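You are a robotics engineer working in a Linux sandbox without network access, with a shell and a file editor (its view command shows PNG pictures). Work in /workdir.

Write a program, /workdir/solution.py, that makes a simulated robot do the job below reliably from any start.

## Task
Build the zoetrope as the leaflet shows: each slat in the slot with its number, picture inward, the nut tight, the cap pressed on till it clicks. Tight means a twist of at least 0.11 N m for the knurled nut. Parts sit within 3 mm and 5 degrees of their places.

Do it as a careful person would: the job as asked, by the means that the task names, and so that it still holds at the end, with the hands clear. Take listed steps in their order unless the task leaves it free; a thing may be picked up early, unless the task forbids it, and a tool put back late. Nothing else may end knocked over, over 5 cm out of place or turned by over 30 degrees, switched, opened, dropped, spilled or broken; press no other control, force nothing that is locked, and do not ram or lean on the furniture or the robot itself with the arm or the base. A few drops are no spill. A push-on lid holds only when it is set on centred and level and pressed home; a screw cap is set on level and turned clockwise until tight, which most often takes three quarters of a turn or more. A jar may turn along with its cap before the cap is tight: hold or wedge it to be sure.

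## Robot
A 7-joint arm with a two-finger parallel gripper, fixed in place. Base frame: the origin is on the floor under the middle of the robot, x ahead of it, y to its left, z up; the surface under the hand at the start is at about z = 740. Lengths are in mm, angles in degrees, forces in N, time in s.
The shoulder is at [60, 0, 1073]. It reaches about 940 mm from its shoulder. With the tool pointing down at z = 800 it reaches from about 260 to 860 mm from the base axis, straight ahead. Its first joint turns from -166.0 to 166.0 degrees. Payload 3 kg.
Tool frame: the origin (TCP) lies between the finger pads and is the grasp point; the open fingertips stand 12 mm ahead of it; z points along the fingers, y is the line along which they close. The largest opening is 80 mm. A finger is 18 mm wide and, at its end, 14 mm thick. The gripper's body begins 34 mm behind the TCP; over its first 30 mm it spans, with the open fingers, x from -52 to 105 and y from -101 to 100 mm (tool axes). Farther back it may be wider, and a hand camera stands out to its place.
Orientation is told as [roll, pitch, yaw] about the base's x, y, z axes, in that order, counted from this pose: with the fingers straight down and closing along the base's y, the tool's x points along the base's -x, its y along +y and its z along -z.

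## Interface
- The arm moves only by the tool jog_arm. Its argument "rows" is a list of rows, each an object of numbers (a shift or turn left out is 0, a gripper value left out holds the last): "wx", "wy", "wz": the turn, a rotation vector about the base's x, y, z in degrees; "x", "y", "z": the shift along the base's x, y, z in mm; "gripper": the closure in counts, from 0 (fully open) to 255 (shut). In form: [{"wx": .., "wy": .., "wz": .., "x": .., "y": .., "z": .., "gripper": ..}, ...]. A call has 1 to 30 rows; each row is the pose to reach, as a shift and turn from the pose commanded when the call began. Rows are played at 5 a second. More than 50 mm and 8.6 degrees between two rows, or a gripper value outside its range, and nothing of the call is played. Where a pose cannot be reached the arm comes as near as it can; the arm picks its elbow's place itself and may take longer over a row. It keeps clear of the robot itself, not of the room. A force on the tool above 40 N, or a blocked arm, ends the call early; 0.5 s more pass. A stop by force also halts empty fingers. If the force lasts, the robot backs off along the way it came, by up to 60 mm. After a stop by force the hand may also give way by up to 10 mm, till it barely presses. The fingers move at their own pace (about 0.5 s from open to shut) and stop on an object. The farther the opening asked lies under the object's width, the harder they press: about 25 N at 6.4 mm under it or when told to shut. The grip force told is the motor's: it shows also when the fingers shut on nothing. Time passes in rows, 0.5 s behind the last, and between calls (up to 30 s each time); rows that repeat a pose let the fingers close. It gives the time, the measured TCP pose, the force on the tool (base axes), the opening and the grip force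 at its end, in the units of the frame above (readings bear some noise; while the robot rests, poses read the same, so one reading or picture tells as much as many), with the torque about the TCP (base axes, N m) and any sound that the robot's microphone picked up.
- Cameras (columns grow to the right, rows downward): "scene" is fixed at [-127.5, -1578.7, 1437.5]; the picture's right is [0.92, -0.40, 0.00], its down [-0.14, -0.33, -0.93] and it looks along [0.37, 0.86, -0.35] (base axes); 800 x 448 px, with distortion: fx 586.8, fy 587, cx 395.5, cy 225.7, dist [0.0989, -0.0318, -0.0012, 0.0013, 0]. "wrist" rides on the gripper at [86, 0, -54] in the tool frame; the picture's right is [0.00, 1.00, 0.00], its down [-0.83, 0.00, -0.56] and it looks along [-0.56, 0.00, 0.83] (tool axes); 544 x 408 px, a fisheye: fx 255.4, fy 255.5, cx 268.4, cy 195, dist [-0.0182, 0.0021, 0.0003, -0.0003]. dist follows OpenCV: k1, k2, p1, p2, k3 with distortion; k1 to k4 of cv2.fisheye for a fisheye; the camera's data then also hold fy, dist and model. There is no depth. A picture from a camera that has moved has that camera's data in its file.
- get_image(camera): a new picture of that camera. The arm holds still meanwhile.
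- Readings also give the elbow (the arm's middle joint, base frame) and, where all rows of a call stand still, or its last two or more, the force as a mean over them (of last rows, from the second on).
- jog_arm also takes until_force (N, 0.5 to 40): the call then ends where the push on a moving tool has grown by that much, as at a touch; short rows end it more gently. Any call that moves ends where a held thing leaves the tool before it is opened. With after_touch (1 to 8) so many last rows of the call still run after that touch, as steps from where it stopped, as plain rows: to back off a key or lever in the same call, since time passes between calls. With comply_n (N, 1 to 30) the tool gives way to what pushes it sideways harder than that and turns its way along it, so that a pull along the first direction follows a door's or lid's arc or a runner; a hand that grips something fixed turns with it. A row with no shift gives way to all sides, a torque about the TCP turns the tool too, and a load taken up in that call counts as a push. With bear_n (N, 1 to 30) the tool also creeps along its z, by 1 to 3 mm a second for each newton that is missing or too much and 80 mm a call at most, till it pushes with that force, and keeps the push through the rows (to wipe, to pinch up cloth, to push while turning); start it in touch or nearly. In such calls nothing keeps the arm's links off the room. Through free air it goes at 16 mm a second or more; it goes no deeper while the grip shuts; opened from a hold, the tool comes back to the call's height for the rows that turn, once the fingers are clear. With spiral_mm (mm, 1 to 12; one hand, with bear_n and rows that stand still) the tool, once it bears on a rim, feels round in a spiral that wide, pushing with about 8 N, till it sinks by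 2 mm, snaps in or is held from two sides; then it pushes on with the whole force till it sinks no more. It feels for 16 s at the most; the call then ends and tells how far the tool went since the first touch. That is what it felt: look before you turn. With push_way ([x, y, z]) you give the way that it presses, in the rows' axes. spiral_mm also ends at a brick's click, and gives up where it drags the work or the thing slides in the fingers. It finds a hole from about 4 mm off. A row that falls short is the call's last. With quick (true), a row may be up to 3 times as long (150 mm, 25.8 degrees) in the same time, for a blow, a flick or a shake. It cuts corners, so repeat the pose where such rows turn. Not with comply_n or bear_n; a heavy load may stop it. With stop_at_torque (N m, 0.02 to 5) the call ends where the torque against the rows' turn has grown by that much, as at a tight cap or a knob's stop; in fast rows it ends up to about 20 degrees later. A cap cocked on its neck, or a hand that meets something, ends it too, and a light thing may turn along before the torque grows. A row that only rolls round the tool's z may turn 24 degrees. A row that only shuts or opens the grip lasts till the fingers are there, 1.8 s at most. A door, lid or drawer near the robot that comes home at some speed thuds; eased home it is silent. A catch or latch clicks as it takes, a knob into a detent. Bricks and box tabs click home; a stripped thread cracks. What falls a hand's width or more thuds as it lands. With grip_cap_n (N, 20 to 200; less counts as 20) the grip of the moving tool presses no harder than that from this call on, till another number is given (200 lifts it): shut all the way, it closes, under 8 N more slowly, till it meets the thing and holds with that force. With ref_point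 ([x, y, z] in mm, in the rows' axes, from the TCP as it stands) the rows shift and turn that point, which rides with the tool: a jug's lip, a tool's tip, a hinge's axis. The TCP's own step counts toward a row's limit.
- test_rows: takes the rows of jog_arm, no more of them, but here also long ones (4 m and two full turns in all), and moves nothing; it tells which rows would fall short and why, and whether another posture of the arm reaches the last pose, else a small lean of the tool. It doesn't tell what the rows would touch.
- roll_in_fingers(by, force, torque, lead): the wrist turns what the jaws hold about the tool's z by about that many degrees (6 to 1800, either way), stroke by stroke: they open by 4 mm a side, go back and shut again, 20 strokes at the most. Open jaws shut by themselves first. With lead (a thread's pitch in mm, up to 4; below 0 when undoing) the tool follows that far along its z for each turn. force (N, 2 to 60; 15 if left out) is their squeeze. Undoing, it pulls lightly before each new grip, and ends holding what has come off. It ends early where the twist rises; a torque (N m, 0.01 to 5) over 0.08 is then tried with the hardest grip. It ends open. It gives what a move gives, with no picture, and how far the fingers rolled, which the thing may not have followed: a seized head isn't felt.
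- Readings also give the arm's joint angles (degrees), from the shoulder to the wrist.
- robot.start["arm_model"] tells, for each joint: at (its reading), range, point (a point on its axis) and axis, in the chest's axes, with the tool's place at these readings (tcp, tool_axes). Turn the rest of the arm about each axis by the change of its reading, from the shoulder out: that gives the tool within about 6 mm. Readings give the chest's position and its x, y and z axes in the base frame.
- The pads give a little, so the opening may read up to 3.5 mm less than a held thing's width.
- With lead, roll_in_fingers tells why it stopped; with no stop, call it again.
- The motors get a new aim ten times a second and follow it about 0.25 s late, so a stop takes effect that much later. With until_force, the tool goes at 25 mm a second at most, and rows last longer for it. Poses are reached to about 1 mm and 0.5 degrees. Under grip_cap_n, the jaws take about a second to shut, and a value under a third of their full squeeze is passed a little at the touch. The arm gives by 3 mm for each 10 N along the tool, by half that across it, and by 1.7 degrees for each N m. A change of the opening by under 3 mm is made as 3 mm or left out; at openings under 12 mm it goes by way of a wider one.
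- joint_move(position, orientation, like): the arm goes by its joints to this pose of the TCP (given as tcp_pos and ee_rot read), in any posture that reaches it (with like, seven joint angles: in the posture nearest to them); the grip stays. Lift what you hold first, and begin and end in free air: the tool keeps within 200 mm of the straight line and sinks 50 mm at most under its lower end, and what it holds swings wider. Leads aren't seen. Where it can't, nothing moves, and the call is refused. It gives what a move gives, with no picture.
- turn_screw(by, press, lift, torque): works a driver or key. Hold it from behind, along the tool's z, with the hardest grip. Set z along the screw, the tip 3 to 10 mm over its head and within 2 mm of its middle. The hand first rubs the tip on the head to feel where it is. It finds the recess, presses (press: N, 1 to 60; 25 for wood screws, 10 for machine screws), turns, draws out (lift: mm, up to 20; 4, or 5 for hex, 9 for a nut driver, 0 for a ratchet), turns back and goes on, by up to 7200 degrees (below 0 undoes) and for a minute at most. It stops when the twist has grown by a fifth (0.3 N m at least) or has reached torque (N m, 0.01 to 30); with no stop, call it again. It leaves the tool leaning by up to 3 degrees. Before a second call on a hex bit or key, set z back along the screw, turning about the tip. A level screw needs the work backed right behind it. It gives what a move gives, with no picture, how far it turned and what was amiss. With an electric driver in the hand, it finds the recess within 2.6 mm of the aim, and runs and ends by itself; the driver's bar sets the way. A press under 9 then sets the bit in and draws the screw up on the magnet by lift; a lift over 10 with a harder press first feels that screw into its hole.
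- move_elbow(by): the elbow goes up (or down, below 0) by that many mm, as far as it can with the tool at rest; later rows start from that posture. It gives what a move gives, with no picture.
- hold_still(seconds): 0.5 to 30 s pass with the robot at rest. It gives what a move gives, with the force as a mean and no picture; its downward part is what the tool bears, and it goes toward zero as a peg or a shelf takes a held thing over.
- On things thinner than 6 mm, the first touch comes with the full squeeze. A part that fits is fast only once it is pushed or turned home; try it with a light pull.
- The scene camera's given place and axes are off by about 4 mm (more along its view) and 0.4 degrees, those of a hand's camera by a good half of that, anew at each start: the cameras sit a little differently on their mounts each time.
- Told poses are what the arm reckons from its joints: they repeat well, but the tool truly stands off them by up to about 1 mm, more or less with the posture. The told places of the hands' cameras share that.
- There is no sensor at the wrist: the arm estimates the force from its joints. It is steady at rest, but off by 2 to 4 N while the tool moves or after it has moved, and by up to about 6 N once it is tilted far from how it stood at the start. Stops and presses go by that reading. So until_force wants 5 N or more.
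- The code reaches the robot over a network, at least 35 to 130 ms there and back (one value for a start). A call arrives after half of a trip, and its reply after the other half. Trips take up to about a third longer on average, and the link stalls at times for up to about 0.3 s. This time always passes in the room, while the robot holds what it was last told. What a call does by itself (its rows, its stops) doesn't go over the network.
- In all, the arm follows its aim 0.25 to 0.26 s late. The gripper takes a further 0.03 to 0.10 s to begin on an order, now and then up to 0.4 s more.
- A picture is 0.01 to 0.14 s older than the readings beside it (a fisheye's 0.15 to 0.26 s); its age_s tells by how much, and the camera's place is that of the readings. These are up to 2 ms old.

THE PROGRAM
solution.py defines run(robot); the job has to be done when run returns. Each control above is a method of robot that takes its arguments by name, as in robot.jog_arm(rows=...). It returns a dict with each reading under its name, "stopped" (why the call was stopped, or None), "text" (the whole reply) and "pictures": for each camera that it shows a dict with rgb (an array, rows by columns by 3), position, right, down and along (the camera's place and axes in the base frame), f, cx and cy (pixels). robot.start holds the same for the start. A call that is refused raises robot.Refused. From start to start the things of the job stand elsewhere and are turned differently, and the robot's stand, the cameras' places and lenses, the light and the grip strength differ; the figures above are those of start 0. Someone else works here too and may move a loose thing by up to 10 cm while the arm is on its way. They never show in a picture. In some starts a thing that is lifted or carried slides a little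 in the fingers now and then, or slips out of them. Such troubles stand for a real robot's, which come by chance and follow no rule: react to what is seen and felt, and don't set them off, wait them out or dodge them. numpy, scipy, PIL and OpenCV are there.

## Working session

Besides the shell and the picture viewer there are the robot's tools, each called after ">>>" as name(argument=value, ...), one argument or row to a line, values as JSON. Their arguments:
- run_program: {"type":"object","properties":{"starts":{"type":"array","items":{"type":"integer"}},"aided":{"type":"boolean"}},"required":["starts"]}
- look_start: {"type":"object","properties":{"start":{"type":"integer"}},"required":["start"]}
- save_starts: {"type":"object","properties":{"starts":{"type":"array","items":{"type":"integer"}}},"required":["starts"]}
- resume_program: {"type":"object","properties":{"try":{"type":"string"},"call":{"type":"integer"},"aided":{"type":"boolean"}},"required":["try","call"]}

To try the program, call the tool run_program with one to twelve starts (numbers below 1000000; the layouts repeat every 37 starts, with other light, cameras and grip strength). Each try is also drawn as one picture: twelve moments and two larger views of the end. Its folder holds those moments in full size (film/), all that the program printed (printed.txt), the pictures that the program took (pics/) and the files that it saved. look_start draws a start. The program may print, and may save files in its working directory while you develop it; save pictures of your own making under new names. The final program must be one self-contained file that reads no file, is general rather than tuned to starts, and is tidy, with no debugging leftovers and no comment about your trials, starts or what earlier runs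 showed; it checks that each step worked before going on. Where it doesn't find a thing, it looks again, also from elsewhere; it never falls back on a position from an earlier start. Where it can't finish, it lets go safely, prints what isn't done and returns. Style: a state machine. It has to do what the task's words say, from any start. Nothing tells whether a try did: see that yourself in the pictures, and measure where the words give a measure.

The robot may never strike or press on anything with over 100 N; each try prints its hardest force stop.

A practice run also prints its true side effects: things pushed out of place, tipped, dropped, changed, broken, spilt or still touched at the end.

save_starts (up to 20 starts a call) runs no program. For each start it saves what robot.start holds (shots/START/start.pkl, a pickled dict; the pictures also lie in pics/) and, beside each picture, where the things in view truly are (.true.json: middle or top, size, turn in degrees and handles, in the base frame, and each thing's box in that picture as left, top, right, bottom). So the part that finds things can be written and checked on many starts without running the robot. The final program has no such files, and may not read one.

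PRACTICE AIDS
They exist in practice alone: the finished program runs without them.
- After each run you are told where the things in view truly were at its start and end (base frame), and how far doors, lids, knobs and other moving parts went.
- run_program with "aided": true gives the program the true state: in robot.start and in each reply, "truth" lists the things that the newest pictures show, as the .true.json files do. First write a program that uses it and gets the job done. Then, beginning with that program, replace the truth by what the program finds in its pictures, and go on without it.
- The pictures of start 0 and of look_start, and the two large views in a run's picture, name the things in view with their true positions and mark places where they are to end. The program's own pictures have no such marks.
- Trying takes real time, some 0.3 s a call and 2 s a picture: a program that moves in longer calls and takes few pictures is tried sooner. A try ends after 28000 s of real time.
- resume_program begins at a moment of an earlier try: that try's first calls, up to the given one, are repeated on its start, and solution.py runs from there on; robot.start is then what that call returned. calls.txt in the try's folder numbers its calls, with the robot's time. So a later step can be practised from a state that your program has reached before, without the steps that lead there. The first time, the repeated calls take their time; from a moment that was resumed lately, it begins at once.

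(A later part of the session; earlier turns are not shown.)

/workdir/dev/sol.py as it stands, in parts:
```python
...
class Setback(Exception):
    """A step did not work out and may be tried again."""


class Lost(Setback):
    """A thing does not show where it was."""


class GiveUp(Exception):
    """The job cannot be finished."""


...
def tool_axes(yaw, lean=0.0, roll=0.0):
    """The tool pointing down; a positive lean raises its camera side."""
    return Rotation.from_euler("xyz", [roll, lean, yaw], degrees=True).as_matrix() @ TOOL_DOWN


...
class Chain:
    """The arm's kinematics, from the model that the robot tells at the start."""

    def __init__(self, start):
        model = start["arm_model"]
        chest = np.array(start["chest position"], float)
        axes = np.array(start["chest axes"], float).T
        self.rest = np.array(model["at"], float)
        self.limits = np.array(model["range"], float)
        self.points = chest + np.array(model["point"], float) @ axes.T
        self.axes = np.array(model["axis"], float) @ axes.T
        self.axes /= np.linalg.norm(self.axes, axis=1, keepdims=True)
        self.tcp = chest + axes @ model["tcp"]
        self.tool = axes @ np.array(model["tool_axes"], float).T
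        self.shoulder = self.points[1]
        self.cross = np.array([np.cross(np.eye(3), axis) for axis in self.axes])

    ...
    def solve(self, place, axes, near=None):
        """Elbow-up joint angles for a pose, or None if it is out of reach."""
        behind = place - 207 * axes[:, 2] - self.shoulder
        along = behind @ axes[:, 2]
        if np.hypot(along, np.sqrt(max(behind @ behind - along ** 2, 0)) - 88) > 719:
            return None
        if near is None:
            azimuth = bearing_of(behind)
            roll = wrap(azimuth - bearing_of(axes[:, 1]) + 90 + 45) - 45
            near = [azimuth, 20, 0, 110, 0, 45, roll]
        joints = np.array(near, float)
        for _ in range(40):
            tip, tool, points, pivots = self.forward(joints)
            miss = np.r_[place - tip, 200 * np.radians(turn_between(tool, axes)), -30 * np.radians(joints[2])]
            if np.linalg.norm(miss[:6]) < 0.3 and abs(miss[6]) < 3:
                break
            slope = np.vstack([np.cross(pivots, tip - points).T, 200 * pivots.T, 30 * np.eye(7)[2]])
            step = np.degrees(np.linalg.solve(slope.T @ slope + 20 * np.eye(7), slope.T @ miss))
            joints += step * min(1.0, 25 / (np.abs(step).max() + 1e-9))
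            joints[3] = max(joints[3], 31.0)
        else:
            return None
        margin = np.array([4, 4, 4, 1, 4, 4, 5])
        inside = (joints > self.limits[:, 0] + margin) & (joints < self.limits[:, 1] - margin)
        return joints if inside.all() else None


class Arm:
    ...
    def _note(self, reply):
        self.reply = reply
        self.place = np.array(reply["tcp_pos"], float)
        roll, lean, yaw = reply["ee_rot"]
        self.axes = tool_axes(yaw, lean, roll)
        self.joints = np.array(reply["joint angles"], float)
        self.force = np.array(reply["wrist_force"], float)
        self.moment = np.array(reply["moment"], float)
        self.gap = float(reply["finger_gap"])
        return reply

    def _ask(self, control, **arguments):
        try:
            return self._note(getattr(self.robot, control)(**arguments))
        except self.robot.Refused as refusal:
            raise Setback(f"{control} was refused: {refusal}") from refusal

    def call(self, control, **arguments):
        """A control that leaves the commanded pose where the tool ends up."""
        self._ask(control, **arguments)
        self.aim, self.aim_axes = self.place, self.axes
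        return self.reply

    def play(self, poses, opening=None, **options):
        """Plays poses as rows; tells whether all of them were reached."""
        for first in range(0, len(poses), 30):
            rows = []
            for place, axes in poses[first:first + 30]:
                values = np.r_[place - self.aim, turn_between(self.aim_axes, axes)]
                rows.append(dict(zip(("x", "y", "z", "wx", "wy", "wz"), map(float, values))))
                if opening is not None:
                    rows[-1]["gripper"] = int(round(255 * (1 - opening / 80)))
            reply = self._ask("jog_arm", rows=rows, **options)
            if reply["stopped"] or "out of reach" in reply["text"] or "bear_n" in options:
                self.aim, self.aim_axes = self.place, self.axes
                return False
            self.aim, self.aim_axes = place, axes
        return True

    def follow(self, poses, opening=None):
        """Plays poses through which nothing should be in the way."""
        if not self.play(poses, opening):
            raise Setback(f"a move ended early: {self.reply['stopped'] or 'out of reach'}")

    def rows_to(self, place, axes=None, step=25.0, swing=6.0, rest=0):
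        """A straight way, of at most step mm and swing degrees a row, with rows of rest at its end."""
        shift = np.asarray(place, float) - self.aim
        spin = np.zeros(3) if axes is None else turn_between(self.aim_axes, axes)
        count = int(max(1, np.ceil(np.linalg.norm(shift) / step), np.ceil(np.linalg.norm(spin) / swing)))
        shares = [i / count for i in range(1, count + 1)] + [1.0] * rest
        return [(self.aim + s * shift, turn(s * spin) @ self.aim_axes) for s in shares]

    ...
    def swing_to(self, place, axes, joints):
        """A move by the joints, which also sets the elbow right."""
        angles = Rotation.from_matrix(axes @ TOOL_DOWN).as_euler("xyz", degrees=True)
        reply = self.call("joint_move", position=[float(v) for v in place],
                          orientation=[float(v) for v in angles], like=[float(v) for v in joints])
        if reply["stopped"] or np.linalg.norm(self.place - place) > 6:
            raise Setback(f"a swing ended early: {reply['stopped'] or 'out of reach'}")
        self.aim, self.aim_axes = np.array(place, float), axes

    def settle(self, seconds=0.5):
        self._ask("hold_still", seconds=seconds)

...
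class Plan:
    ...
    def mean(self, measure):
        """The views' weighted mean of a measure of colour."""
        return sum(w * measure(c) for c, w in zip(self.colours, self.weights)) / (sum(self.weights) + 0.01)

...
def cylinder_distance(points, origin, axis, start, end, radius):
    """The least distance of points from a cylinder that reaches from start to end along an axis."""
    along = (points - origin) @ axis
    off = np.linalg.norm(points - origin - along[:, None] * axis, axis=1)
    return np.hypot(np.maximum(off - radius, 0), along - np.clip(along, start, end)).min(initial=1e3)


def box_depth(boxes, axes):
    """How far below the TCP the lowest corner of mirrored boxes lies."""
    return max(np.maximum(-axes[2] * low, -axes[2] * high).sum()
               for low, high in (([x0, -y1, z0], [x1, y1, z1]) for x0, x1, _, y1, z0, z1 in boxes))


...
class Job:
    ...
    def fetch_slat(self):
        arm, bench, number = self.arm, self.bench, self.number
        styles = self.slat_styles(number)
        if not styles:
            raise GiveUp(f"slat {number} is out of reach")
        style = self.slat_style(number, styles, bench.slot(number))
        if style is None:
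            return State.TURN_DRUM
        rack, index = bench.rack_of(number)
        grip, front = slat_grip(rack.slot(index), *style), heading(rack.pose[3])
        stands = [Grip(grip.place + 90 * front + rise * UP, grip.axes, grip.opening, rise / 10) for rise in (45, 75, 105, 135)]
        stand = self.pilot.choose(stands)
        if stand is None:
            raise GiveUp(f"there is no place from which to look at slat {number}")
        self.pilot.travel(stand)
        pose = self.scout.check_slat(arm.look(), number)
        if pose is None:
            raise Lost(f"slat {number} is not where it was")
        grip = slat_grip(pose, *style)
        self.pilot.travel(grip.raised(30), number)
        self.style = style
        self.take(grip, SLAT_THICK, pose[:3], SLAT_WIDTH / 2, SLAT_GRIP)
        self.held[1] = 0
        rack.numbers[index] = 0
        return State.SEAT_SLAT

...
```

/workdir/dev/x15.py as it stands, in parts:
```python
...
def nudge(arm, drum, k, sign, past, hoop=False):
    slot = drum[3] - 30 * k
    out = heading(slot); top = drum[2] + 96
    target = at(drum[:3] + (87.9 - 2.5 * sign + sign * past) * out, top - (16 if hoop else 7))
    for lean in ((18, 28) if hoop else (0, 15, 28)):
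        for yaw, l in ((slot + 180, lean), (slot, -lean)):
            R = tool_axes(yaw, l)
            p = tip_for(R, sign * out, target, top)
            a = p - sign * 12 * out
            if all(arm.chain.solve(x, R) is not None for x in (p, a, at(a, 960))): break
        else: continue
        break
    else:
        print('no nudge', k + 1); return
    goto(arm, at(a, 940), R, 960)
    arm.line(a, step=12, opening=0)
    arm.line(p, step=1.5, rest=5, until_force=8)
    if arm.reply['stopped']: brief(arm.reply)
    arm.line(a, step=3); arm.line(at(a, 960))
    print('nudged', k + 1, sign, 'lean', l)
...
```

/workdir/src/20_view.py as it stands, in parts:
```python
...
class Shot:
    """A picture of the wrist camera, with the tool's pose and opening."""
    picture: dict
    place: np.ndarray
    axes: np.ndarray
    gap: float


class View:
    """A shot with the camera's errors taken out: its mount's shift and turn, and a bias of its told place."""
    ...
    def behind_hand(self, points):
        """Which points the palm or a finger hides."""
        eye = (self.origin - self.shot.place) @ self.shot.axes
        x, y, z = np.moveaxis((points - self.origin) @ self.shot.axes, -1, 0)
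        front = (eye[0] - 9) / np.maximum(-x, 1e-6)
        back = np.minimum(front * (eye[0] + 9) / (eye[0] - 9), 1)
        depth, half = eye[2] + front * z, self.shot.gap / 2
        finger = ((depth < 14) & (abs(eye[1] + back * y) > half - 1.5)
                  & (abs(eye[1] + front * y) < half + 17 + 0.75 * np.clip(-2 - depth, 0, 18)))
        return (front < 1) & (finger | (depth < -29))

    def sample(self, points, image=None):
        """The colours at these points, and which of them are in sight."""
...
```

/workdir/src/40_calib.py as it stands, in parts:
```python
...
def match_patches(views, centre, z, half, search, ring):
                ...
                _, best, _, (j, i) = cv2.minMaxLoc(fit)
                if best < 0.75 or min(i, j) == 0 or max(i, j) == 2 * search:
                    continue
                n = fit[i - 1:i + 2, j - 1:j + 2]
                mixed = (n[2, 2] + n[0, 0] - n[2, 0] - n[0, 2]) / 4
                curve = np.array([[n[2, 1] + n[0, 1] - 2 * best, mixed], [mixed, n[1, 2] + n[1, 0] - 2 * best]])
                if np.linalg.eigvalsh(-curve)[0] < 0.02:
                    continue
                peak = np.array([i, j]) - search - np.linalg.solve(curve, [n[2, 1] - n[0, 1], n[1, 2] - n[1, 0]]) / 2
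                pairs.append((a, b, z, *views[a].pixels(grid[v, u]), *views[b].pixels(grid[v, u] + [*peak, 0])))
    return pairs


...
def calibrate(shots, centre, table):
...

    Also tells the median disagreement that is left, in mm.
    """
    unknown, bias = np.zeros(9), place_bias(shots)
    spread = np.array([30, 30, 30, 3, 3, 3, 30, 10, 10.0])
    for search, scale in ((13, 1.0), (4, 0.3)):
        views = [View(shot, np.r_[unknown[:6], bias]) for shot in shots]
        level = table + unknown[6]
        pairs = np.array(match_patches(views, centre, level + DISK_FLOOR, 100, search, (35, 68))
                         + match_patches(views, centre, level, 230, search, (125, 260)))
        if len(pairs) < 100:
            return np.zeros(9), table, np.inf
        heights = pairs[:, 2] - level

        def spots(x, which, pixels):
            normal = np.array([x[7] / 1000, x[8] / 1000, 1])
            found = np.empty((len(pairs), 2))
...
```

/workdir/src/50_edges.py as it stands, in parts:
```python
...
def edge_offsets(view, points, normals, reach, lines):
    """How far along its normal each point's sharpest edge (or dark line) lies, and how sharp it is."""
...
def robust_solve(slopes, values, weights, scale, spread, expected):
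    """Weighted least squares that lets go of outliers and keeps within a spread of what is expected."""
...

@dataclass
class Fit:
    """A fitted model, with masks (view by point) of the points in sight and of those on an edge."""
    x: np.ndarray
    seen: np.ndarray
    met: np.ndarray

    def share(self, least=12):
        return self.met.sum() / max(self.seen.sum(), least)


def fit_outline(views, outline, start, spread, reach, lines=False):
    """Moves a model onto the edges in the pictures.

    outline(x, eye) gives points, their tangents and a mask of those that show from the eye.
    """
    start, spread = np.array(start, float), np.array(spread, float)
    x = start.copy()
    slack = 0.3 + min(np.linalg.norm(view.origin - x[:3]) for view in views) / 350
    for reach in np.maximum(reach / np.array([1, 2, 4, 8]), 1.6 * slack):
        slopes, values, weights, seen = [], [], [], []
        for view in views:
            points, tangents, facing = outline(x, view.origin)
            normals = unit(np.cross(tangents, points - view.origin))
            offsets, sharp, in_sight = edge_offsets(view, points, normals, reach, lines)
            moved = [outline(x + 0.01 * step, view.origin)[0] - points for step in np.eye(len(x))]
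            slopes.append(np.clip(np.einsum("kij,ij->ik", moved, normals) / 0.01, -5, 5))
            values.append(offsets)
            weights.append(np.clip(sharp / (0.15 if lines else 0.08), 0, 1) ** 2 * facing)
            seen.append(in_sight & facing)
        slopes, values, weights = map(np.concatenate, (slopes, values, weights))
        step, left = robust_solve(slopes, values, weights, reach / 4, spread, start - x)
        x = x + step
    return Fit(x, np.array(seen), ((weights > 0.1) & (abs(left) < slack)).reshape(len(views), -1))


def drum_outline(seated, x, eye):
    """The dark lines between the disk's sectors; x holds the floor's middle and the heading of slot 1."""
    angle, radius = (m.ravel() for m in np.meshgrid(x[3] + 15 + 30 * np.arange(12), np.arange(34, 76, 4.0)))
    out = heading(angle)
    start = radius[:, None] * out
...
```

View /workdir/tmp/a.png

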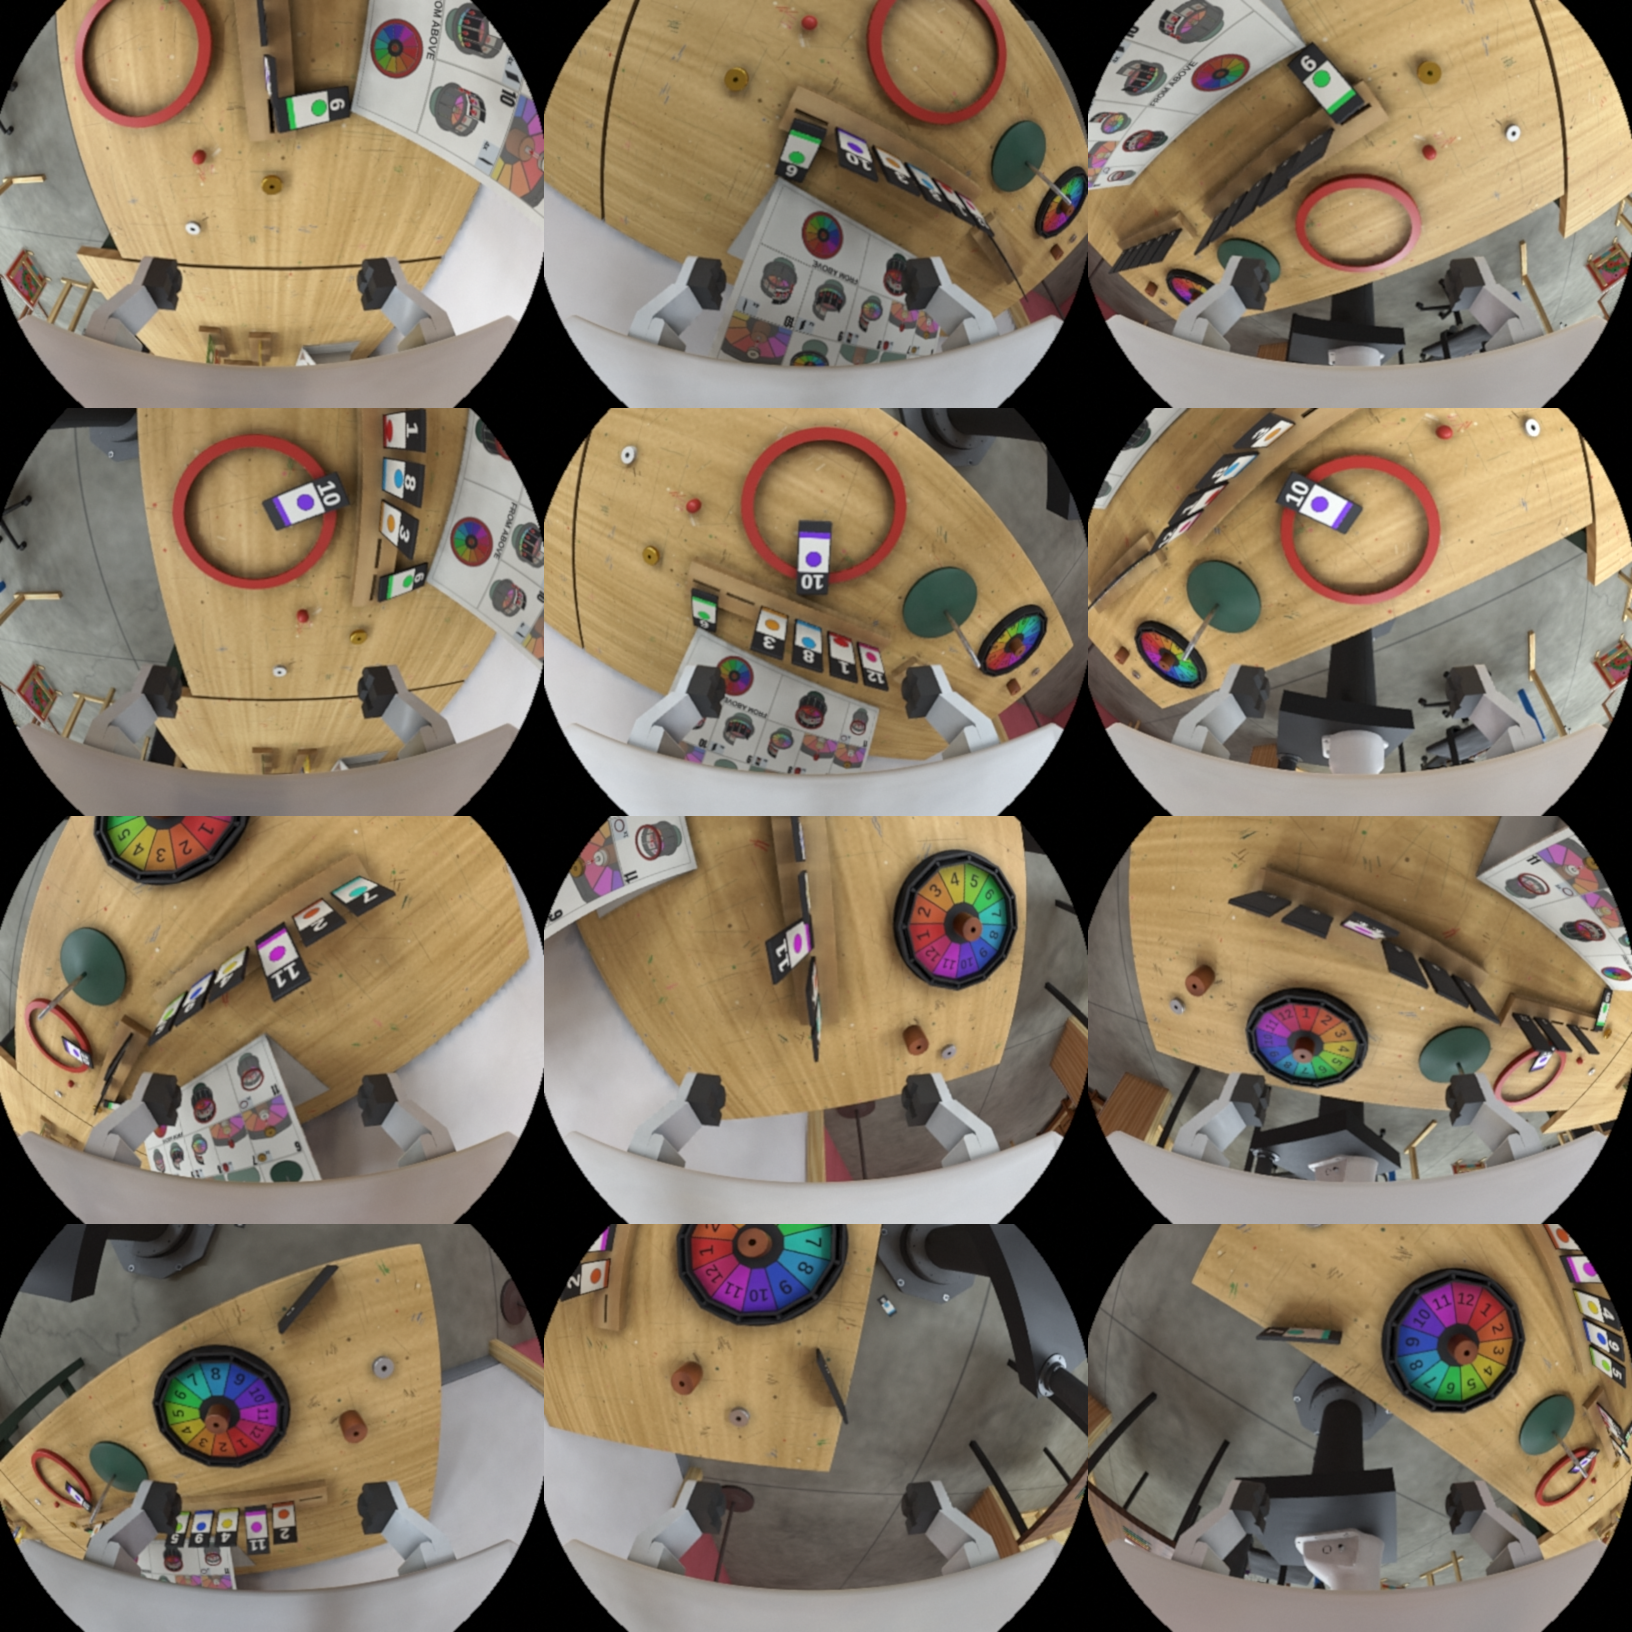

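```bash
cd /workdir && rm src/*.py && cat > src/10_head.py <<'E'
"""Builds the zoetrope of the leaflet, guided by the wrist camera and by touch.

Order: column, bearing, disk, collar, nut, cap, slats 1 to 12, hoop.
Lengths are in mm and angles in degrees, in the robot's base frame.
"""
from collections import Counter
from contextlib import suppress
from copy import copy
from dataclasses import dataclass, replace
from enum import Enum, auto
from functools import cached_property, partial
from itertools import product

import cv2
import numpy as np
from scipy.optimize import least_squares, linear_sum_assignment
from scipy.signal import fftconvolve
from scipy.spatial import cKDTree
from scipy.spatial.transform import Rotation


class Setback(Exception):
    """A step did not work out and may be tried again."""


class Lost(Setback):
    """A thing does not show where it was."""

    def __init__(self, thing):
        super().__init__(f"the {thing.name} is not where it was")
        self.thing = thing


class GiveUp(Exception):
    """The job cannot be finished."""


# ---------------------------------------------------------------- geometry

FRONT, SIDE, UP = np.eye(3)
TOOL_DOWN = np.diag([-1.0, 1.0, -1.0])


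def turn(vector):
    return Rotation.from_rotvec(vector, degrees=True).as_matrix()


def turn_between(start, end):
    return Rotation.from_matrix(end @ start.T).as_rotvec(degrees=True)


def angle_between(start, end):
    return float(np.degrees(np.arccos(np.clip(((start * end).sum() - 1) / 2, -1, 1))))


def heading(angle):
    a = np.radians(angle)
    return np.stack([np.cos(a), np.sin(a), np.zeros_like(a, float)], -1)


def bearing_of(vector):
    return float(np.degrees(np.arctan2(vector[1], vector[0])))


def wrap(angle):
    return (angle + 180) % 360 - 180


def unit(vectors):
    return vectors / (np.linalg.norm(vectors, axis=-1, keepdims=True) + 1e-9)


def at(point, z):
    return np.array([point[0], point[1], z], float)


def apart(a, b):
    return float(np.hypot(a[0] - b[0], a[1] - b[1]))


def ring(radius, z, count=None):
    count = count or int(radius) + 6
    return radius * heading(np.arange(count) * 360 / count) + z * UP


def lattice(xs, ys, zs):
    return np.stack(np.meshgrid(xs, ys, zs), -1).reshape(-1, 3).astype(float)


def tool_axes(yaw, lean=0.0, roll=0.0):
    """The tool pointing down; a positive lean raises its camera side."""
    return Rotation.from_euler("xyz", [roll, lean, yaw], degrees=True).as_matrix() @ TOOL_DOWN


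@dataclass(frozen=True, eq=False)
class Pose:
    """A place with three axes, which stand as columns."""
    place: np.ndarray
    axes: np.ndarray

    @property
    def facing(self):
        return bearing_of(self.axes[:, 0])

    @property
    def tilt(self):
        return float(np.degrees(np.arccos(np.clip(self.axes[2, 2], -1, 1))))

    def world(self, points):
        return self.place + points @ self.axes.T

    def local(self, points):
        return (points - self.place) @ self.axes

    def carry(self, other):
        """A pose that is told in this frame, as seen from outside."""
        return replace(other, place=self.world(other.place), axes=self.axes @ other.axes)

    def relate(self, other):
        """A pose as told in this frame."""
        return replace(other, place=self.local(other.place), axes=self.axes.T @ other.axes)

    def shifted(self, by):
        return replace(self, place=self.place + by)

    def raised(self, by):
        return self.shifted(by * UP)

    def spun(self, by):
        return replace(self, axes=turn(by * UP) @ self.axes)


def upright(place, facing=0.0):
    return Pose(np.array(place, float), turn(facing * UP))


# ---------------------------------------------------------------- the hand

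# Boxes in the tool frame, mirrored in y: x from and to, y from and to, z from and to.
HAND = np.array([[-19, 19, 0, 102, -55, -34], [-25, 25, 0, 102, -100, -55], [-31, 31, 0, 104, -158, -100],
                 [-53, 0, 0, 17, -86, -44], [73, 113, 0, 16, -95, -50], [0, 80, 0, 16, -104, -68]], float)
FINGERS = np.array([[-9, 9, 0, 14.5, -5, 12], [-10, 10, 0, 27, -34, -5]], float)


def box_distance(points, boxes):
    outside = np.maximum(np.maximum(boxes[:, 0::2] - points[:, None], points[:, None] - boxes[:, 1::2]), 0)
    return np.sqrt((outside ** 2).sum(-1).min(initial=1e6))


def box_depth(boxes, axes):
    """How far below the TCP the lowest corner of mirrored boxes lies."""
    x, y, z = -axes[2]
    return ((x * boxes[:, :2]).max(1) + abs(y) * boxes[:, 3] + (z * boxes[:, 4:]).max(1)).max()


def cylinder_distance(points, origin, axis, start, end, radius):
    """The least distance of points from a cylinder that reaches from start to end along an axis."""
    along = (points - origin) @ axis
    off = np.linalg.norm(points - origin - along[:, None] * axis, axis=1)
    return np.hypot(np.maximum(off - radius, 0), along - np.clip(along, start, end)).min(initial=1e3)


@dataclass(frozen=True, eq=False)
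class Grip(Pose):
    """A pose of the tool with its opening, the width it will shut on, and how much it is disliked.

    With a true grip a thing can go straight to its place in the zoetrope.
    """
    opening: float = 80.0
    width: float = 0.0
    cost: float = 0.0
    true: bool = False

    @property
    def fingers(self):
        return FINGERS + np.array([0, 0, 1, 1, 0, 0]) * self.opening / 2

    def backed(self, by):
        """The same grip, drawn upward between the planes of its pads."""
        return self.shifted(by * unit(UP - self.axes[2, 1] * self.axes[:, 1]))

    def over(self, level):
        """The same grip, raised where its fingertips would touch a level."""
        return self.raised(max(0.0, level + 1.2 + box_depth(self.fingers, self.axes) - self.place[2]))


E
cat > src/15_kit.py <<'E'
# ---------------------------------------------------------------- the kit
#
# Each thing has its own frame, with z up from the middle of its underside and x to its front. In that frame it tells
#   points:  points on its surface, to keep clear of;
#   outline: points on its edges, their tangents, and which of them show from an eye;
#   skin:    patches of its surface, as points, normals as long as their areas, and indices into its paints;
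#   grips:   the ways to take hold of it.

def join(*pieces):
    return tuple(np.concatenate(column) for column in zip(*pieces))


def circle_edge(radius, z, count, shows=True):
    return ring(radius, z, count), np.cross(UP, ring(1, 0, count)), np.broadcast_to(shows, count)


def line_edge(points, tangent, shows=True):
    return points, np.broadcast_to(tangent, points.shape), np.broadcast_to(shows, len(points))


def wall_view(eye, radius, z, count):
    """How squarely the eye looks at a round wall, at each point of a ring on it."""
    return (unit(eye - ring(radius, z, count)) * ring(1, 0, count)).sum(1)


def patches(points, normals, area, paint=0):
    return points, np.broadcast_to(normals * area / len(points), points.shape), np.full(len(points), paint)


class Thing:
    name = ""
    paints = ()

    @cached_property
    def box(self):
        return np.stack([self.points.min(0), self.points.max(0)], 1).reshape(1, 6)

    def painted(self, paint):
        """The points of it that might be taken for this paint."""
        return self.points if paint in self.paints else self.points[:0]


class Round(Thing):
    """A small turned part, with a hole through it or else with a dome."""

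    def __init__(self, name, tint, radius, height, hole, grip, bevel=0.1):
        self.name, self.paints = name, (tint,)
        self.radius, self.height, self.hole, self.grip, self.bevel = radius, height, hole, grip, bevel

    @cached_property
    def points(self):
        return np.concatenate([ring(r, z) for r in (3, self.radius) for z in (0, self.height)])

    def outline(self, eye):
        if self.hole:
            return join(circle_edge(self.radius - self.bevel, self.height, 40), circle_edge(self.hole, self.height, 20))
        ball = (self.height - self.radius) * UP
        sight = unit(eye - ball)
        side = unit(np.cross(UP, sight))
        angle = np.radians(np.arange(0, 181, 9.0))[:, None]
        dome = np.cos(angle) * side + np.sin(angle) * np.cross(sight, side)
        return join(circle_edge(self.radius, 0, 40, wall_view(eye, self.radius, 0, 40) > 0),
                    line_edge(ball + self.radius * dome, np.cross(sight, dome)))

    @cached_property
    def skin(self):
        r, out = self.radius, ring(1, 0, 14)
        wall = self.height if self.hole else self.height - r
        pieces = [patches(r * out + share * wall * UP, out, 2 * np.pi * r * wall / 3) for share in (0.1, 0.5, 0.9)]
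        pieces.append(patches(0.75 * r * out, -UP, np.pi * r * r))
        if self.hole:
            return join(*pieces, patches(0.75 * r * out + wall * UP, UP, np.pi * r * r))
        domes = (np.sqrt(1 - z * z) * out + z * UP for z in (0.17, 0.5, 0.87))
        return join(*pieces, *(patches(r * dome + wall * UP, dome, 2 * np.pi * r * r / 3) for dome in domes))

    @cached_property
    def grips(self):
        """Straight from above; leaning or off its middle, to reach farther; or slanting, for when it has toppled."""
        width, slip = 2 * self.radius, min(6.5, self.height / 2 - 1)
        grips = []
        for yaw, lean in product(np.arange(0, 360, 7.5), (0, 10, -10, 16, -18, 20, 24, 28, 32, 36, 44, -45, 72)):
            axes, height = tool_axes(yaw, lean), self.grip if -20 < lean < 45 else self.height / 2
            for off in (0, slip, -slip) if -20 < lean < 45 else (0,):
                true = lean == 0 and off == 0
                grips.append(Grip(off * heading(yaw) + height * UP, axes, width + 14, width,
                                  0 if true else 40 + abs(lean) + 2 * abs(off), true))
        return grips


class Disk(Round):
    """The drum's slotted floor with its hub; its x points to slot 1."""
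    RADIUS, FLOOR, RIM, SLOTS = 100.5, 6.2, 14.7, 87.9

    @cached_property
    def points(self):
        return np.concatenate([ring(r, z) for r, z in ((self.RADIUS, 0), (self.RADIUS, self.RIM), (91, self.RIM),
                                                       (82, self.RIM), (self.radius, self.height), (20, 12))])

    def painted(self, paint):
        floor = [] if paint in Slat.paints else [ring(r, self.FLOOR) for r in range(30, 80, 10)]
        return np.concatenate([self.points, *floor])

    def slot(self, number):
        out = -30 * (number - 1)
        return upright(self.SLOTS * heading(out) + self.FLOOR * UP, out + 180)

    def outline(self, eye, filled=()):
        """The dark lines between its sectors, less what the hub and the slats in the filled slots hide."""
        angle, radius = (m.ravel() for m in np.meshgrid(15 + 30 * np.arange(12), np.arange(34, 76, 4.0)))
        out = heading(angle)
        points = radius[:, None] * out + self.FLOOR * UP
        sight = (eye - points) / np.linalg.norm((eye - points)[:, :2], axis=1, keepdims=True)
        to_axis = -(points * sight)[:, :2].sum(1)
        miss = radius ** 2 - to_axis ** 2
        behind_hub = (to_axis > 0) & (miss < self.radius ** 2) & (to_axis * sight[:, 2] < 75)
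        wall = points + (to_axis + np.sqrt(self.SLOTS ** 2 - miss))[:, None] * sight
        slot = np.round(-np.degrees(np.arctan2(wall[:, 1], wall[:, 0])) / 30) % 12 + 1
        behind_slat = np.isin(slot, filled) & (wall[:, 2] < self.FLOOR + Slat.HEIGHT + 4)
        return points, out, ~behind_hub & ~behind_slat


class Foot(Thing):
    name = "foot"
    paints = ("green", "grey")
    RADIUS, EDGE, TOP, SPINDLE = 67, 8.3, 22, 137
    points = np.concatenate([ring(RADIUS, EDGE), ring(45, 15), ring(22, TOP),
                             *(ring(4, z) for z in range(SPINDLE, TOP, -8))])

    def painted(self, paint):
        return super().painted(paint) if paint == "green" else self.points[self.points[:, 2] > self.TOP]

    def outline(self, eye):
        return circle_edge(self.RADIUS, self.EDGE, 120, wall_view(eye, self.RADIUS, self.EDGE, 120) < 0)


class Hoop(Thing):
    name = "hoop"
    paints = ("red",)
    INNER, OUTER, SKIRT, HEIGHT = 83.4, 98.2, 99.5, 14
    points = np.concatenate([ring(INNER, HEIGHT), ring(91, HEIGHT), ring(SKIRT, HEIGHT), ring(SKIRT, 0)])
    skin = join(patches(ring(86, HEIGHT, 24), UP, 4200), patches(ring(96, HEIGHT, 24), UP, 4200),
                patches(ring(99, 6, 24), ring(1, 0, 24), 8700))

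    def outline(self, eye):
        wall_shows = wall_view(eye, self.OUTER, self.HEIGHT, 90) > -0.1 * unit(eye)[2]
        far = -wall_view(eye, self.INNER, self.HEIGHT, 90)
        return join(circle_edge(self.OUTER, self.HEIGHT, 90, ~wall_shows), circle_edge(self.SKIRT, 0, 90, wall_shows),
                    circle_edge(self.INNER, self.HEIGHT, 90, (far < 0.1) | (far > 0.8)))

    @cached_property
    def grips(self):
        width = self.OUTER - self.INNER
        return [Grip((self.INNER + width / 2) * heading(out) + 17 * UP, tool_axes(out + 90 * side, lean), 34, width,
                     2 * abs(lean), True) for out, side, lean in product(range(0, 360, 15), (1, -1), (0, 20))]


class Slat(Thing):
    """A picture slat: black, with a white panel on its front that bears a ball of its own hue."""
    paints = ("black", "panel")
    WIDTH, THICK, HEIGHT, PANEL_BOTTOM, PANEL_TOP = 41, 5, 96, 20, 65.5
    HUES = np.array([2, 16, 32, 50, 80, 127, 169, 194, 228, 268, 306, 341])
    points = lattice([-THICK / 2, THICK / 2], np.linspace(-WIDTH / 2, WIDTH / 2, 7), np.linspace(0, HEIGHT, 11))
    skin = join(patches(lattice(THICK / 2, [-18, -6, 6, 18], [2, 9]), FRONT, 500),
                patches(lattice(THICK / 2, [-16, 0, 16], [17, 28, 40, 52, 62]), FRONT, 2000, paint=1),
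                patches(lattice(THICK / 2, [-18, 18], [69, 77, 85, 94]), FRONT, 900),
                patches(lattice(-THICK / 2, [-18, 0, 18], [2, 20, 39, 57, 76, 94]), -FRONT, 3400),
                *(patches(lattice(0, side * WIDTH / 2, [3, 33, 63, 93]), side * SIDE, 480) for side in (1, -1)),
                patches(lattice(0, [-17, 17], HEIGHT), UP, 200), patches(lattice(0, [-17, 17], 0), -UP, 200))

    def __init__(self, number):
        self.number, self.name, self.hue = number, f"slat {number}", self.HUES[number - 1]

    @classmethod
    def outline(cls, eye):
        """The edges of its black head while it stands."""
        across, down, back = np.arange(-16, 17, 4), cls.HEIGHT - np.arange(3, 28, 4), -np.sign(eye[0]) * cls.THICK / 2
        sides = (line_edge(lattice(back if side * eye[1] > cls.WIDTH / 2 else -back, side * cls.WIDTH / 2, down), UP)
                 for side in (1, -1))
        return join(line_edge(lattice(back, across, cls.HEIGHT), SIDE),
                    line_edge(lattice(cls.THICK / 2, across, cls.PANEL_TOP), SIDE, eye[0] > 30), *sides)

    @cached_property
    def grips(self):
        """By its faces, leaning in its plane; or, for when it has fallen, by its edges from the front or the back."""
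        faces = [Grip(np.array([0, off, self.HEIGHT - depth]), tool_axes(90 * side, lean), 22, self.THICK,
                      abs(lean) + abs(off) + (8 - depth) + 30 * (abs(lean) > 22), True)
                 for side, lean, off, depth in product((1, -1), (0, 8, -8, 16, -16, 22, -22, 30, 38, 45, -45, -60, 90),
                                                       (0, 10, -10), (8, 4))]
        edges = [Grip(height * UP - 6 * tool_axes(yaw, lean)[:, 2], tool_axes(yaw, lean), self.WIDTH + 18, self.WIDTH,
                      60 + abs(height - 68) / 2 + abs(abs(lean) - 50) / 4)
                 for yaw, lean, height in product((0, 180), (-48, -56, -68, -90, 72, 90, -115), (68, 82, 48, 28, 12))]
        return faces + edges

    @cached_property
    def pinches(self):
        """Grips on its very top, which may lean across it, with the opening that just cages it."""
        poses = ((tool_axes(90 * side, 0, roll), np.radians(roll))
                 for side, roll in product((1, -1), (0, 10, -10, 20, -20, 28, -28)))
        return [Grip((self.HEIGHT - 3) * UP - 8 * axes[:, 2], axes, 24, 6.2 * np.cos(roll) + 6 * abs(np.sin(roll)),
                     2 * abs(np.degrees(roll))) for axes, roll in poses]

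    @cached_property
    def pushes(self):
        """Poses of the shut fingers that reach under the hoop and hold it upright from the front."""
        corner = np.array([self.THICK / 2 - 0.7, 0, self.HEIGHT - 17])
        return [Grip(corner - tool_axes(yaw, lean) @ [9 * np.sign(lean), 0, 12], tool_axes(yaw, lean), 0, 0, cost)
                for yaw, lean, cost in ((0, 24, 0), (180, -22, 10))]


class Rack(Thing):
    name = "rack"
    FLOOR, PITCH = 6, 52
    points = lattice(np.linspace(-28, 28, 5), np.linspace(-160, 160, 41), 19)

    @classmethod
    def slot(cls, index):
        return upright([0, (index - 2.5) * cls.PITCH, cls.FLOOR])

    @classmethod
    def outline(cls, eye, filled=range(6)):
        """The heads of the slats in the filled slots."""
        pieces = []
        for slot in map(cls.slot, filled):
            points, tangents, shows = Slat.outline(slot.local(eye))
            pieces.append((slot.world(points), tangents, shows))
        return join(*pieces)


class Leaflet(Thing):
    """The leaflet on its easel; its frame stands in the middle of its lower edge."""
    name = "leaflet"
    WIDTH = 420
    points = np.concatenate([*(lattice(-z / np.sqrt(3), np.linspace(-210, 210, 54), z) for z in range(0, 271, 10)),
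                             lattice(np.arange(-195, 0, 15), np.linspace(-210, 210, 28), 3)])

    def painted(self, paint):
        return self.points


COLUMN = Round("column", "brown", 18, 36, 4.1, grip=26, bevel=0.9)
BEARING = Round("bearing", "grey", 15, 10, 3.9, grip=13.5)
DISK = Disk("disk", "brown", 16, 34, 3.8, grip=28)
COLLAR = Round("collar", "grey", 12, 9, 4.0, grip=13.5)
NUT = Round("nut", "brass", 14, 14, 3.1, grip=13.5, bevel=0.3)
CAP = Round("cap", "red", 9, 18, 0, grip=16)
FOOT, HOOP, LEAFLET, RACKS = Foot(), Hoop(), Leaflet(), (Rack(), Rack())
STACK = (COLUMN, BEARING, DISK, COLLAR, NUT, CAP)
SLATS = tuple(Slat(number) for number in range(1, 13))
ORDER = (*STACK, *SLATS, HOOP)

# Each thing's place in the zoetrope: what carries it, and its pose on that.
HOMES = {**{part: (FOOT, upright(z * UP)) for part, z in zip(STACK, (22, 58, 68, 102, 113, 128))},
         **{slat: (DISK, DISK.slot(slat.number)) for slat in SLATS},
         HOOP: (DISK, upright((Disk.FLOOR + Slat.HEIGHT + 3 - Hoop.HEIGHT) * UP))}


E
python - <<'E'
s=open('src_old/20_view.py').read()
s=s.replace('''    picture: dict
    place: np.ndarray
    axes: np.ndarray
    gap: float''','''    picture: dict
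    tool: Pose
    gap: float''')
s=s.replace('''        eye = (self.origin - self.shot.place) @ self.shot.axes
        x, y, z = np.moveaxis((points - self.origin) @ self.shot.axes, -1, 0)''','''        eye = self.shot.tool.local(self.origin)
        x, y, z = np.moveaxis((points - self.origin) @ self.shot.tool.axes, -1, 0)''')
open('src/20_view.py','w').write(s)
s=open('src_old/40_calib.py').read()
s=s.replace('shot.axes','shot.tool.axes').replace('shot.place','shot.tool.place').replace('DISK_FLOOR','Disk.FLOOR')
s=s.replace('''                peak = np.array([i, j]) - search - np.linalg.solve(curve, [n[2, 1] - n[0, 1], n[1, 2] - n[1, 0]]) / 2
''','''                slope = np.array([n[2, 1] - n[0, 1], n[1, 2] - n[1, 0]]) / 2
                peak = np.array([i, j]) - search - np.linalg.solve(curve, slope)
''')
open('src/40_calib.py','w').write(s)
s=open('src_old/50_edges.py').read()
s=s[:s.index('@dataclass\nclass Fit')]+'''@dataclass
class Fit:
    """A fitted pose, with masks (view by point) of the outline's points in sight and of those on an edge."""
    pose: Pose
    seen: np.ndarray
    met: np.ndarray

    def share(self, least=12):
        return self.met.sum() / max(self.seen.sum(), least)


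# How far a fit may stray, along and about a thing's own axes.
SLIDING = np.array([10, 10, 0.01, 0.01, 0.01, 0.01])
TURNING = np.array([10, 10, 0.01, 0.01, 0.01, 6])
FREE = np.array([10, 10, 10, 8, 8, 6.0])


def fit_outline(views, outline, start, spread, reach, lines=False):
    """Moves a thing's outline from a starting pose onto the edges in the pictures."""
    x, pose = np.zeros(6), start
    slack = 0.3 + min(np.linalg.norm(view.origin - start.place) for view in views) / 350
    for reach in np.maximum(reach / np.array([1, 2, 4, 8]), 1.6 * slack):
        slopes, values, weights, seen = [], [], [], []
        for view in views:
            eye = pose.local(view.origin)
            points, tangents, shows = outline(eye)
            normals = unit(np.cross(tangents, points - eye))
            offsets, sharp, in_sight = edge_offsets(view, pose.world(points), normals @ pose.axes.T, reach, lines)
            slopes.append(np.c_[normals, np.radians(np.cross(points, normals))])
            values.append(offsets)
            weights.append(np.clip(sharp / (0.15 if lines else 0.08), 0, 1) ** 2 * shows)
            seen.append(in_sight & shows)
        slopes, values, weights = map(np.concatenate, (slopes, values, weights))
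        step, left = robust_solve(slopes, values, weights, reach / 4, spread, -x)
        x = x + step
        pose = start.carry(Pose(x[:3], turn(x[3:])))
    return Fit(pose, np.array(seen), ((weights > 0.1) & (abs(left) < slack)).reshape(len(views), -1))


def slat_lean(views, slot):
    """How far a slat in the drum leans outward, by the top edge of its white panel; nan where it is not seen."""
    leans = np.arange(-6.5, 6.6, 0.25)
    edge = lattice(Slat.THICK / 2, np.r_[-17:-10:2, 11:18:2], Slat.PANEL_TOP)
    bands = edge + np.array([-2.6, -1.0, 1.0, 2.6])[:, None, None] * UP
    points = slot.world(np.einsum("lij,bpj->lbpi", turn(-leans[:, None] * SIDE), bands))
    total, weight = 0.0, 0.0
    for view in views:
        squareness = unit(slot.local(view.origin) - edge.mean(0))[0]
        colours, shown = view.sample(points)
        bright = np.log(colours.min(-1) + 10).mean(-1)
        contrast = bright[:, :2].mean(1) - bright[:, 2:].mean(1)
        if squareness > 0.25 and shown.all() and contrast.max() > 0.4:
            total, weight = total + squareness * leans[contrast.argmax()], weight + squareness
    return total / weight if weight else np.nan


'''
open('src/50_edges.py','w').write(s)
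E
cat > src/30_arm.py <<'E'
# ---------------------------------------------------------------- the arm

class Chain:
    """The arm's kinematics, from the model that the robot tells at the start."""

    def __init__(self, start):
        model = start["arm_model"]
        chest = Pose(np.array(start["chest position"], float), np.array(start["chest axes"], float).T)
        self.rest = np.array(model["at"], float)
        self.limits = np.array(model["range"], float)
        self.points = chest.world(np.array(model["point"], float))
        self.axes = unit(np.array(model["axis"], float) @ chest.axes.T)
        self.tool = chest.carry(Pose(np.array(model["tcp"], float), np.array(model["tool_axes"], float).T))
        self.shoulder = self.points[1]
        self.cross = np.array([np.cross(np.eye(3), axis) for axis in self.axes])

    def forward(self, joints):
        """The tool's pose, and each joint's point and axis."""
        spin, shift = np.eye(3), np.zeros(3)
        points, axes = np.empty((7, 3)), np.empty((7, 3))
        for i, a in enumerate(np.radians(joints - self.rest)):
            points[i], axes[i] = spin @ self.points[i] + shift, spin @ self.axes[i]
            k = self.cross[i]
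            spin = spin @ (np.eye(3) + np.sin(a) * k + (1 - np.cos(a)) * k @ k)
            shift = points[i] - spin @ self.points[i]
        return Pose(spin @ self.tool.place + shift, spin @ self.tool.axes), points, axes

    def azimuth(self, point):
        return bearing_of(point - self.shoulder)

    def polar(self, reach, azimuth, z):
        return at(self.shoulder + reach * heading(azimuth), z)

    def spans(self, pose):
        """Whether the wrist of this pose lies within the stretched arm's length."""
        x, y, z = pose.local(self.shoulder) + 207 * UP
        return np.hypot(z, np.hypot(x, y) - 88) < 717.5

    def solve(self, pose, near=None):
        """Elbow-up joint angles for a pose, or None if it is out of reach."""
        if not self.spans(pose):
            return None
        if near is None:
            azimuth = self.azimuth(pose.world(-207 * UP))
            near = [azimuth, 20, 0, 110, 0, 45, wrap(azimuth - bearing_of(pose.axes[:, 1]) + 135) - 45]
        joints = np.array(near, float)
        for _ in range(40):
            tool, points, pivots = self.forward(joints)
            miss = np.r_[pose.place - tool.place, 200 * np.radians(turn_between(tool.axes, pose.axes)),
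                         -30 * np.radians(joints[2])]
            if np.linalg.norm(miss[:6]) < 0.3 and abs(miss[6]) < 3:
                break
            slope = np.vstack([np.cross(pivots, tool.place - points).T, 200 * pivots.T, 30 * np.eye(7)[2]])
            step = np.degrees(np.linalg.solve(slope.T @ slope + 20 * np.eye(7), slope.T @ miss))
            joints += step * min(1.0, 25 / (np.abs(step).max() + 1e-9))
            joints[3] = max(joints[3], 33.0)
        else:
            return None
        margin = np.array([50, 4, 4, 1, 4, 4, 5])
        inside = (joints > self.limits[:, 0] + margin) & (joints < self.limits[:, 1] - margin)
        return joints if inside.all() else None


class Arm:
    """Moves in absolute poses: tool is the pose last read, aim the pose last commanded."""

    def __init__(self, robot):
        self.robot = robot
        self.chain = Chain(robot.start)
        self.errors = np.zeros(9)
        self.heard = ""
        self._note(robot.start)
        self.aim = self.tool

    def _note(self, reply):
        roll, lean, yaw = reply["ee_rot"]
        self.reply = reply
        self.tool = Pose(np.array(reply["tcp_pos"], float), tool_axes(yaw, lean, roll))
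        self.joints = np.array(reply["joint angles"], float)
        self.moment = np.array(reply["moment"], float)
        self.gap = float(reply["finger_gap"])
        self.heard += "".join(line for line in reply.get("text", "").splitlines() if line.startswith("heard"))
        return reply

    def _ask(self, control, **arguments):
        try:
            return self._note(getattr(self.robot, control)(**arguments))
        except self.robot.Refused as refusal:
            raise Setback(f"{control} was refused: {refusal}") from refusal

    def call(self, control, **arguments):
        """A control that leaves the commanded pose where the tool ends up."""
        self._ask(control, **arguments)
        self.aim = self.tool
        return self.reply

    def play(self, poses, opening=None, **options):
        """Plays poses as rows; tells whether all of them were reached."""
        for first in range(0, len(poses), 30):
            rows = []
            for pose in poses[first:first + 30]:
                values = np.r_[pose.place - self.aim.place, turn_between(self.aim.axes, pose.axes)]
                rows.append(dict(zip(("x", "y", "z", "wx", "wy", "wz"), map(float, values))))
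                if opening is not None:
                    rows[-1]["gripper"] = int(round(255 * (1 - min(opening, 80) / 80)))
            reply = self._ask("jog_arm", rows=rows, **options)
            if reply["stopped"] or "out of reach" in reply["text"]:
                self.aim = self.tool
                return False
            self.aim = Pose(pose.place, pose.axes)
        return True

    def follow(self, poses, opening=None):
        """Plays poses through which nothing should be in the way."""
        if not self.play(poses, opening):
            raise Setback(f"a move ended early: {self.reply['stopped'] or 'out of reach'}")

    def rows_to(self, goal, step=25.0, swing=6.0, rest=0):
        """A straight way, of at most step mm and swing degrees a row, with rows of rest at its end."""
        shift, spin = goal.place - self.aim.place, turn_between(self.aim.axes, goal.axes)
        count = int(max(1, np.ceil(np.linalg.norm(shift) / step), np.ceil(np.linalg.norm(spin) / swing)))
        shares = [i / count for i in range(1, count + 1)] + [1.0] * rest
        return [Pose(self.aim.place + s * shift, turn(s * spin) @ self.aim.axes) for s in shares]

    def line(self, goal, opening=None, **pace):
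        self.follow(self.rows_to(goal, **pace), opening)

    def lift(self, by, **pace):
        self.line(self.aim.raised(by), **pace)

    def feel(self, goal, force, step=2.0):
        """Goes towards a pose; tells whether it met something on the way."""
        return not self.play(self.rows_to(goal, step=step), until_force=force)

    def fingers(self, opening, rows=3):
        self.play([self.aim] * rows, opening)

    def swing_to(self, goal, joints):
        """A move by the joints, which also sets the elbow right."""
        angles = Rotation.from_matrix(goal.axes @ TOOL_DOWN).as_euler("xyz", degrees=True)
        reply = self.call("joint_move", position=[float(v) for v in goal.place],
                          orientation=[float(v) for v in angles], like=[float(v) for v in joints])
        if reply["stopped"] or np.linalg.norm(self.tool.place - goal.place) > 6:
            raise Setback(f"a swing ended early: {reply['stopped'] or 'out of reach'}")
        self.aim = Pose(goal.place, goal.axes)

    def settle(self, seconds=0.5):
        self._ask("hold_still", seconds=seconds)

    def look(self):
        self.settle()
        picture = self.robot.get_image(camera="wrist")["pictures"]["wrist"]
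        return View(Shot(picture, self.tool, self.gap), self.errors)


E
sed -n 1,200p dev/x15.py | grep -n -A22 "def nudge" | cut -c1-200; grep -h -m3 "heard" runs/02[0-9]*/printed.txt | head -5; grep -rh "reach\|short" runs/0[0-3]*/printed.txt | cut -c1-200 | sort | uniq -c | sort -rn | head -8
```

```text
9:def nudge(arm, drum, k, sign, past, hoop=False):
10-    slot = drum[3] - 30 * k
11-    out = heading(slot); top = drum[2] + 96
12-    target = at(drum[:3] + (87.9 - 2.5 * sign + sign * past) * out, top - (16 if hoop else 7))
13-    for lean in ((18, 28) if hoop else (0, 15, 28)):
14-        for yaw, l in ((slot + 180, lean), (slot, -lean)):
15-            R = tool_axes(yaw, l)
16-            p = tip_for(R, sign * out, target, top)
17-            a = p - sign * 12 * out
18-            if all(arm.chain.solve(x, R) is not None for x in (p, a, at(a, 960))): break
19-        else: continue
20-        break
21-    else:
22-        print('no nudge', k + 1); return
23-    goto(arm, at(a, 940), R, 960)
24-    arm.line(a, step=12, opening=0)
25-    arm.line(p, step=1.5, rest=5, until_force=8)
26-    if arm.reply['stopped']: brief(arm.reply)
27-    arm.line(a, step=3); arm.line(at(a, 960))
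28-    print('nudged', k + 1, sign, 'lean', l)
29-def inspect(arm, robot, drum, tag, z=1000):
30-    vs = []
31-    for i, yaw in enumerate((90, -90)):
    ['tcp_pos: [462.3, 12.7, 883.7]', 'wrist_force: [-9.9, 0.4, 25.9]', 'finger_gap: 16.9', 'grasp_force: 25.0', 'heard: snap']
      2 no reach 1
      1 {'stopped': None, 'text': 'would fall short: row 1, 2 (row 1: the arm is stretched; short by 274.0 mm and 0.0 degrees; no clear posture reaches the last pose from here)', 'would fall short': 'row 1, 2
      1 out of reach, approached as far as the arm can: row 1 (row 1: joint 1 at its end (1 is at the shoulder); short by 40.0 mm and 4.0 degrees)
      1 35 888 would fall short: row 1 (row 1: the arm is stretched; short by 8.0 mm and 1.0 degrees; no clear posture reaches the last pose from here)
      1 20 860 would fall short: row 1 (row 1: the arm is stretched; short by 5.0 mm and 0.0 degrees; no clear posture reaches the last pose from here)
      1 0 804 would fall short: row 1 (row 1: the arm is stretched; short by 8.0 mm and 0.0 degrees; no clear posture reaches the last pose from here; it does with the tool turned by [-13.0, -27.0, 0.0] degre
```

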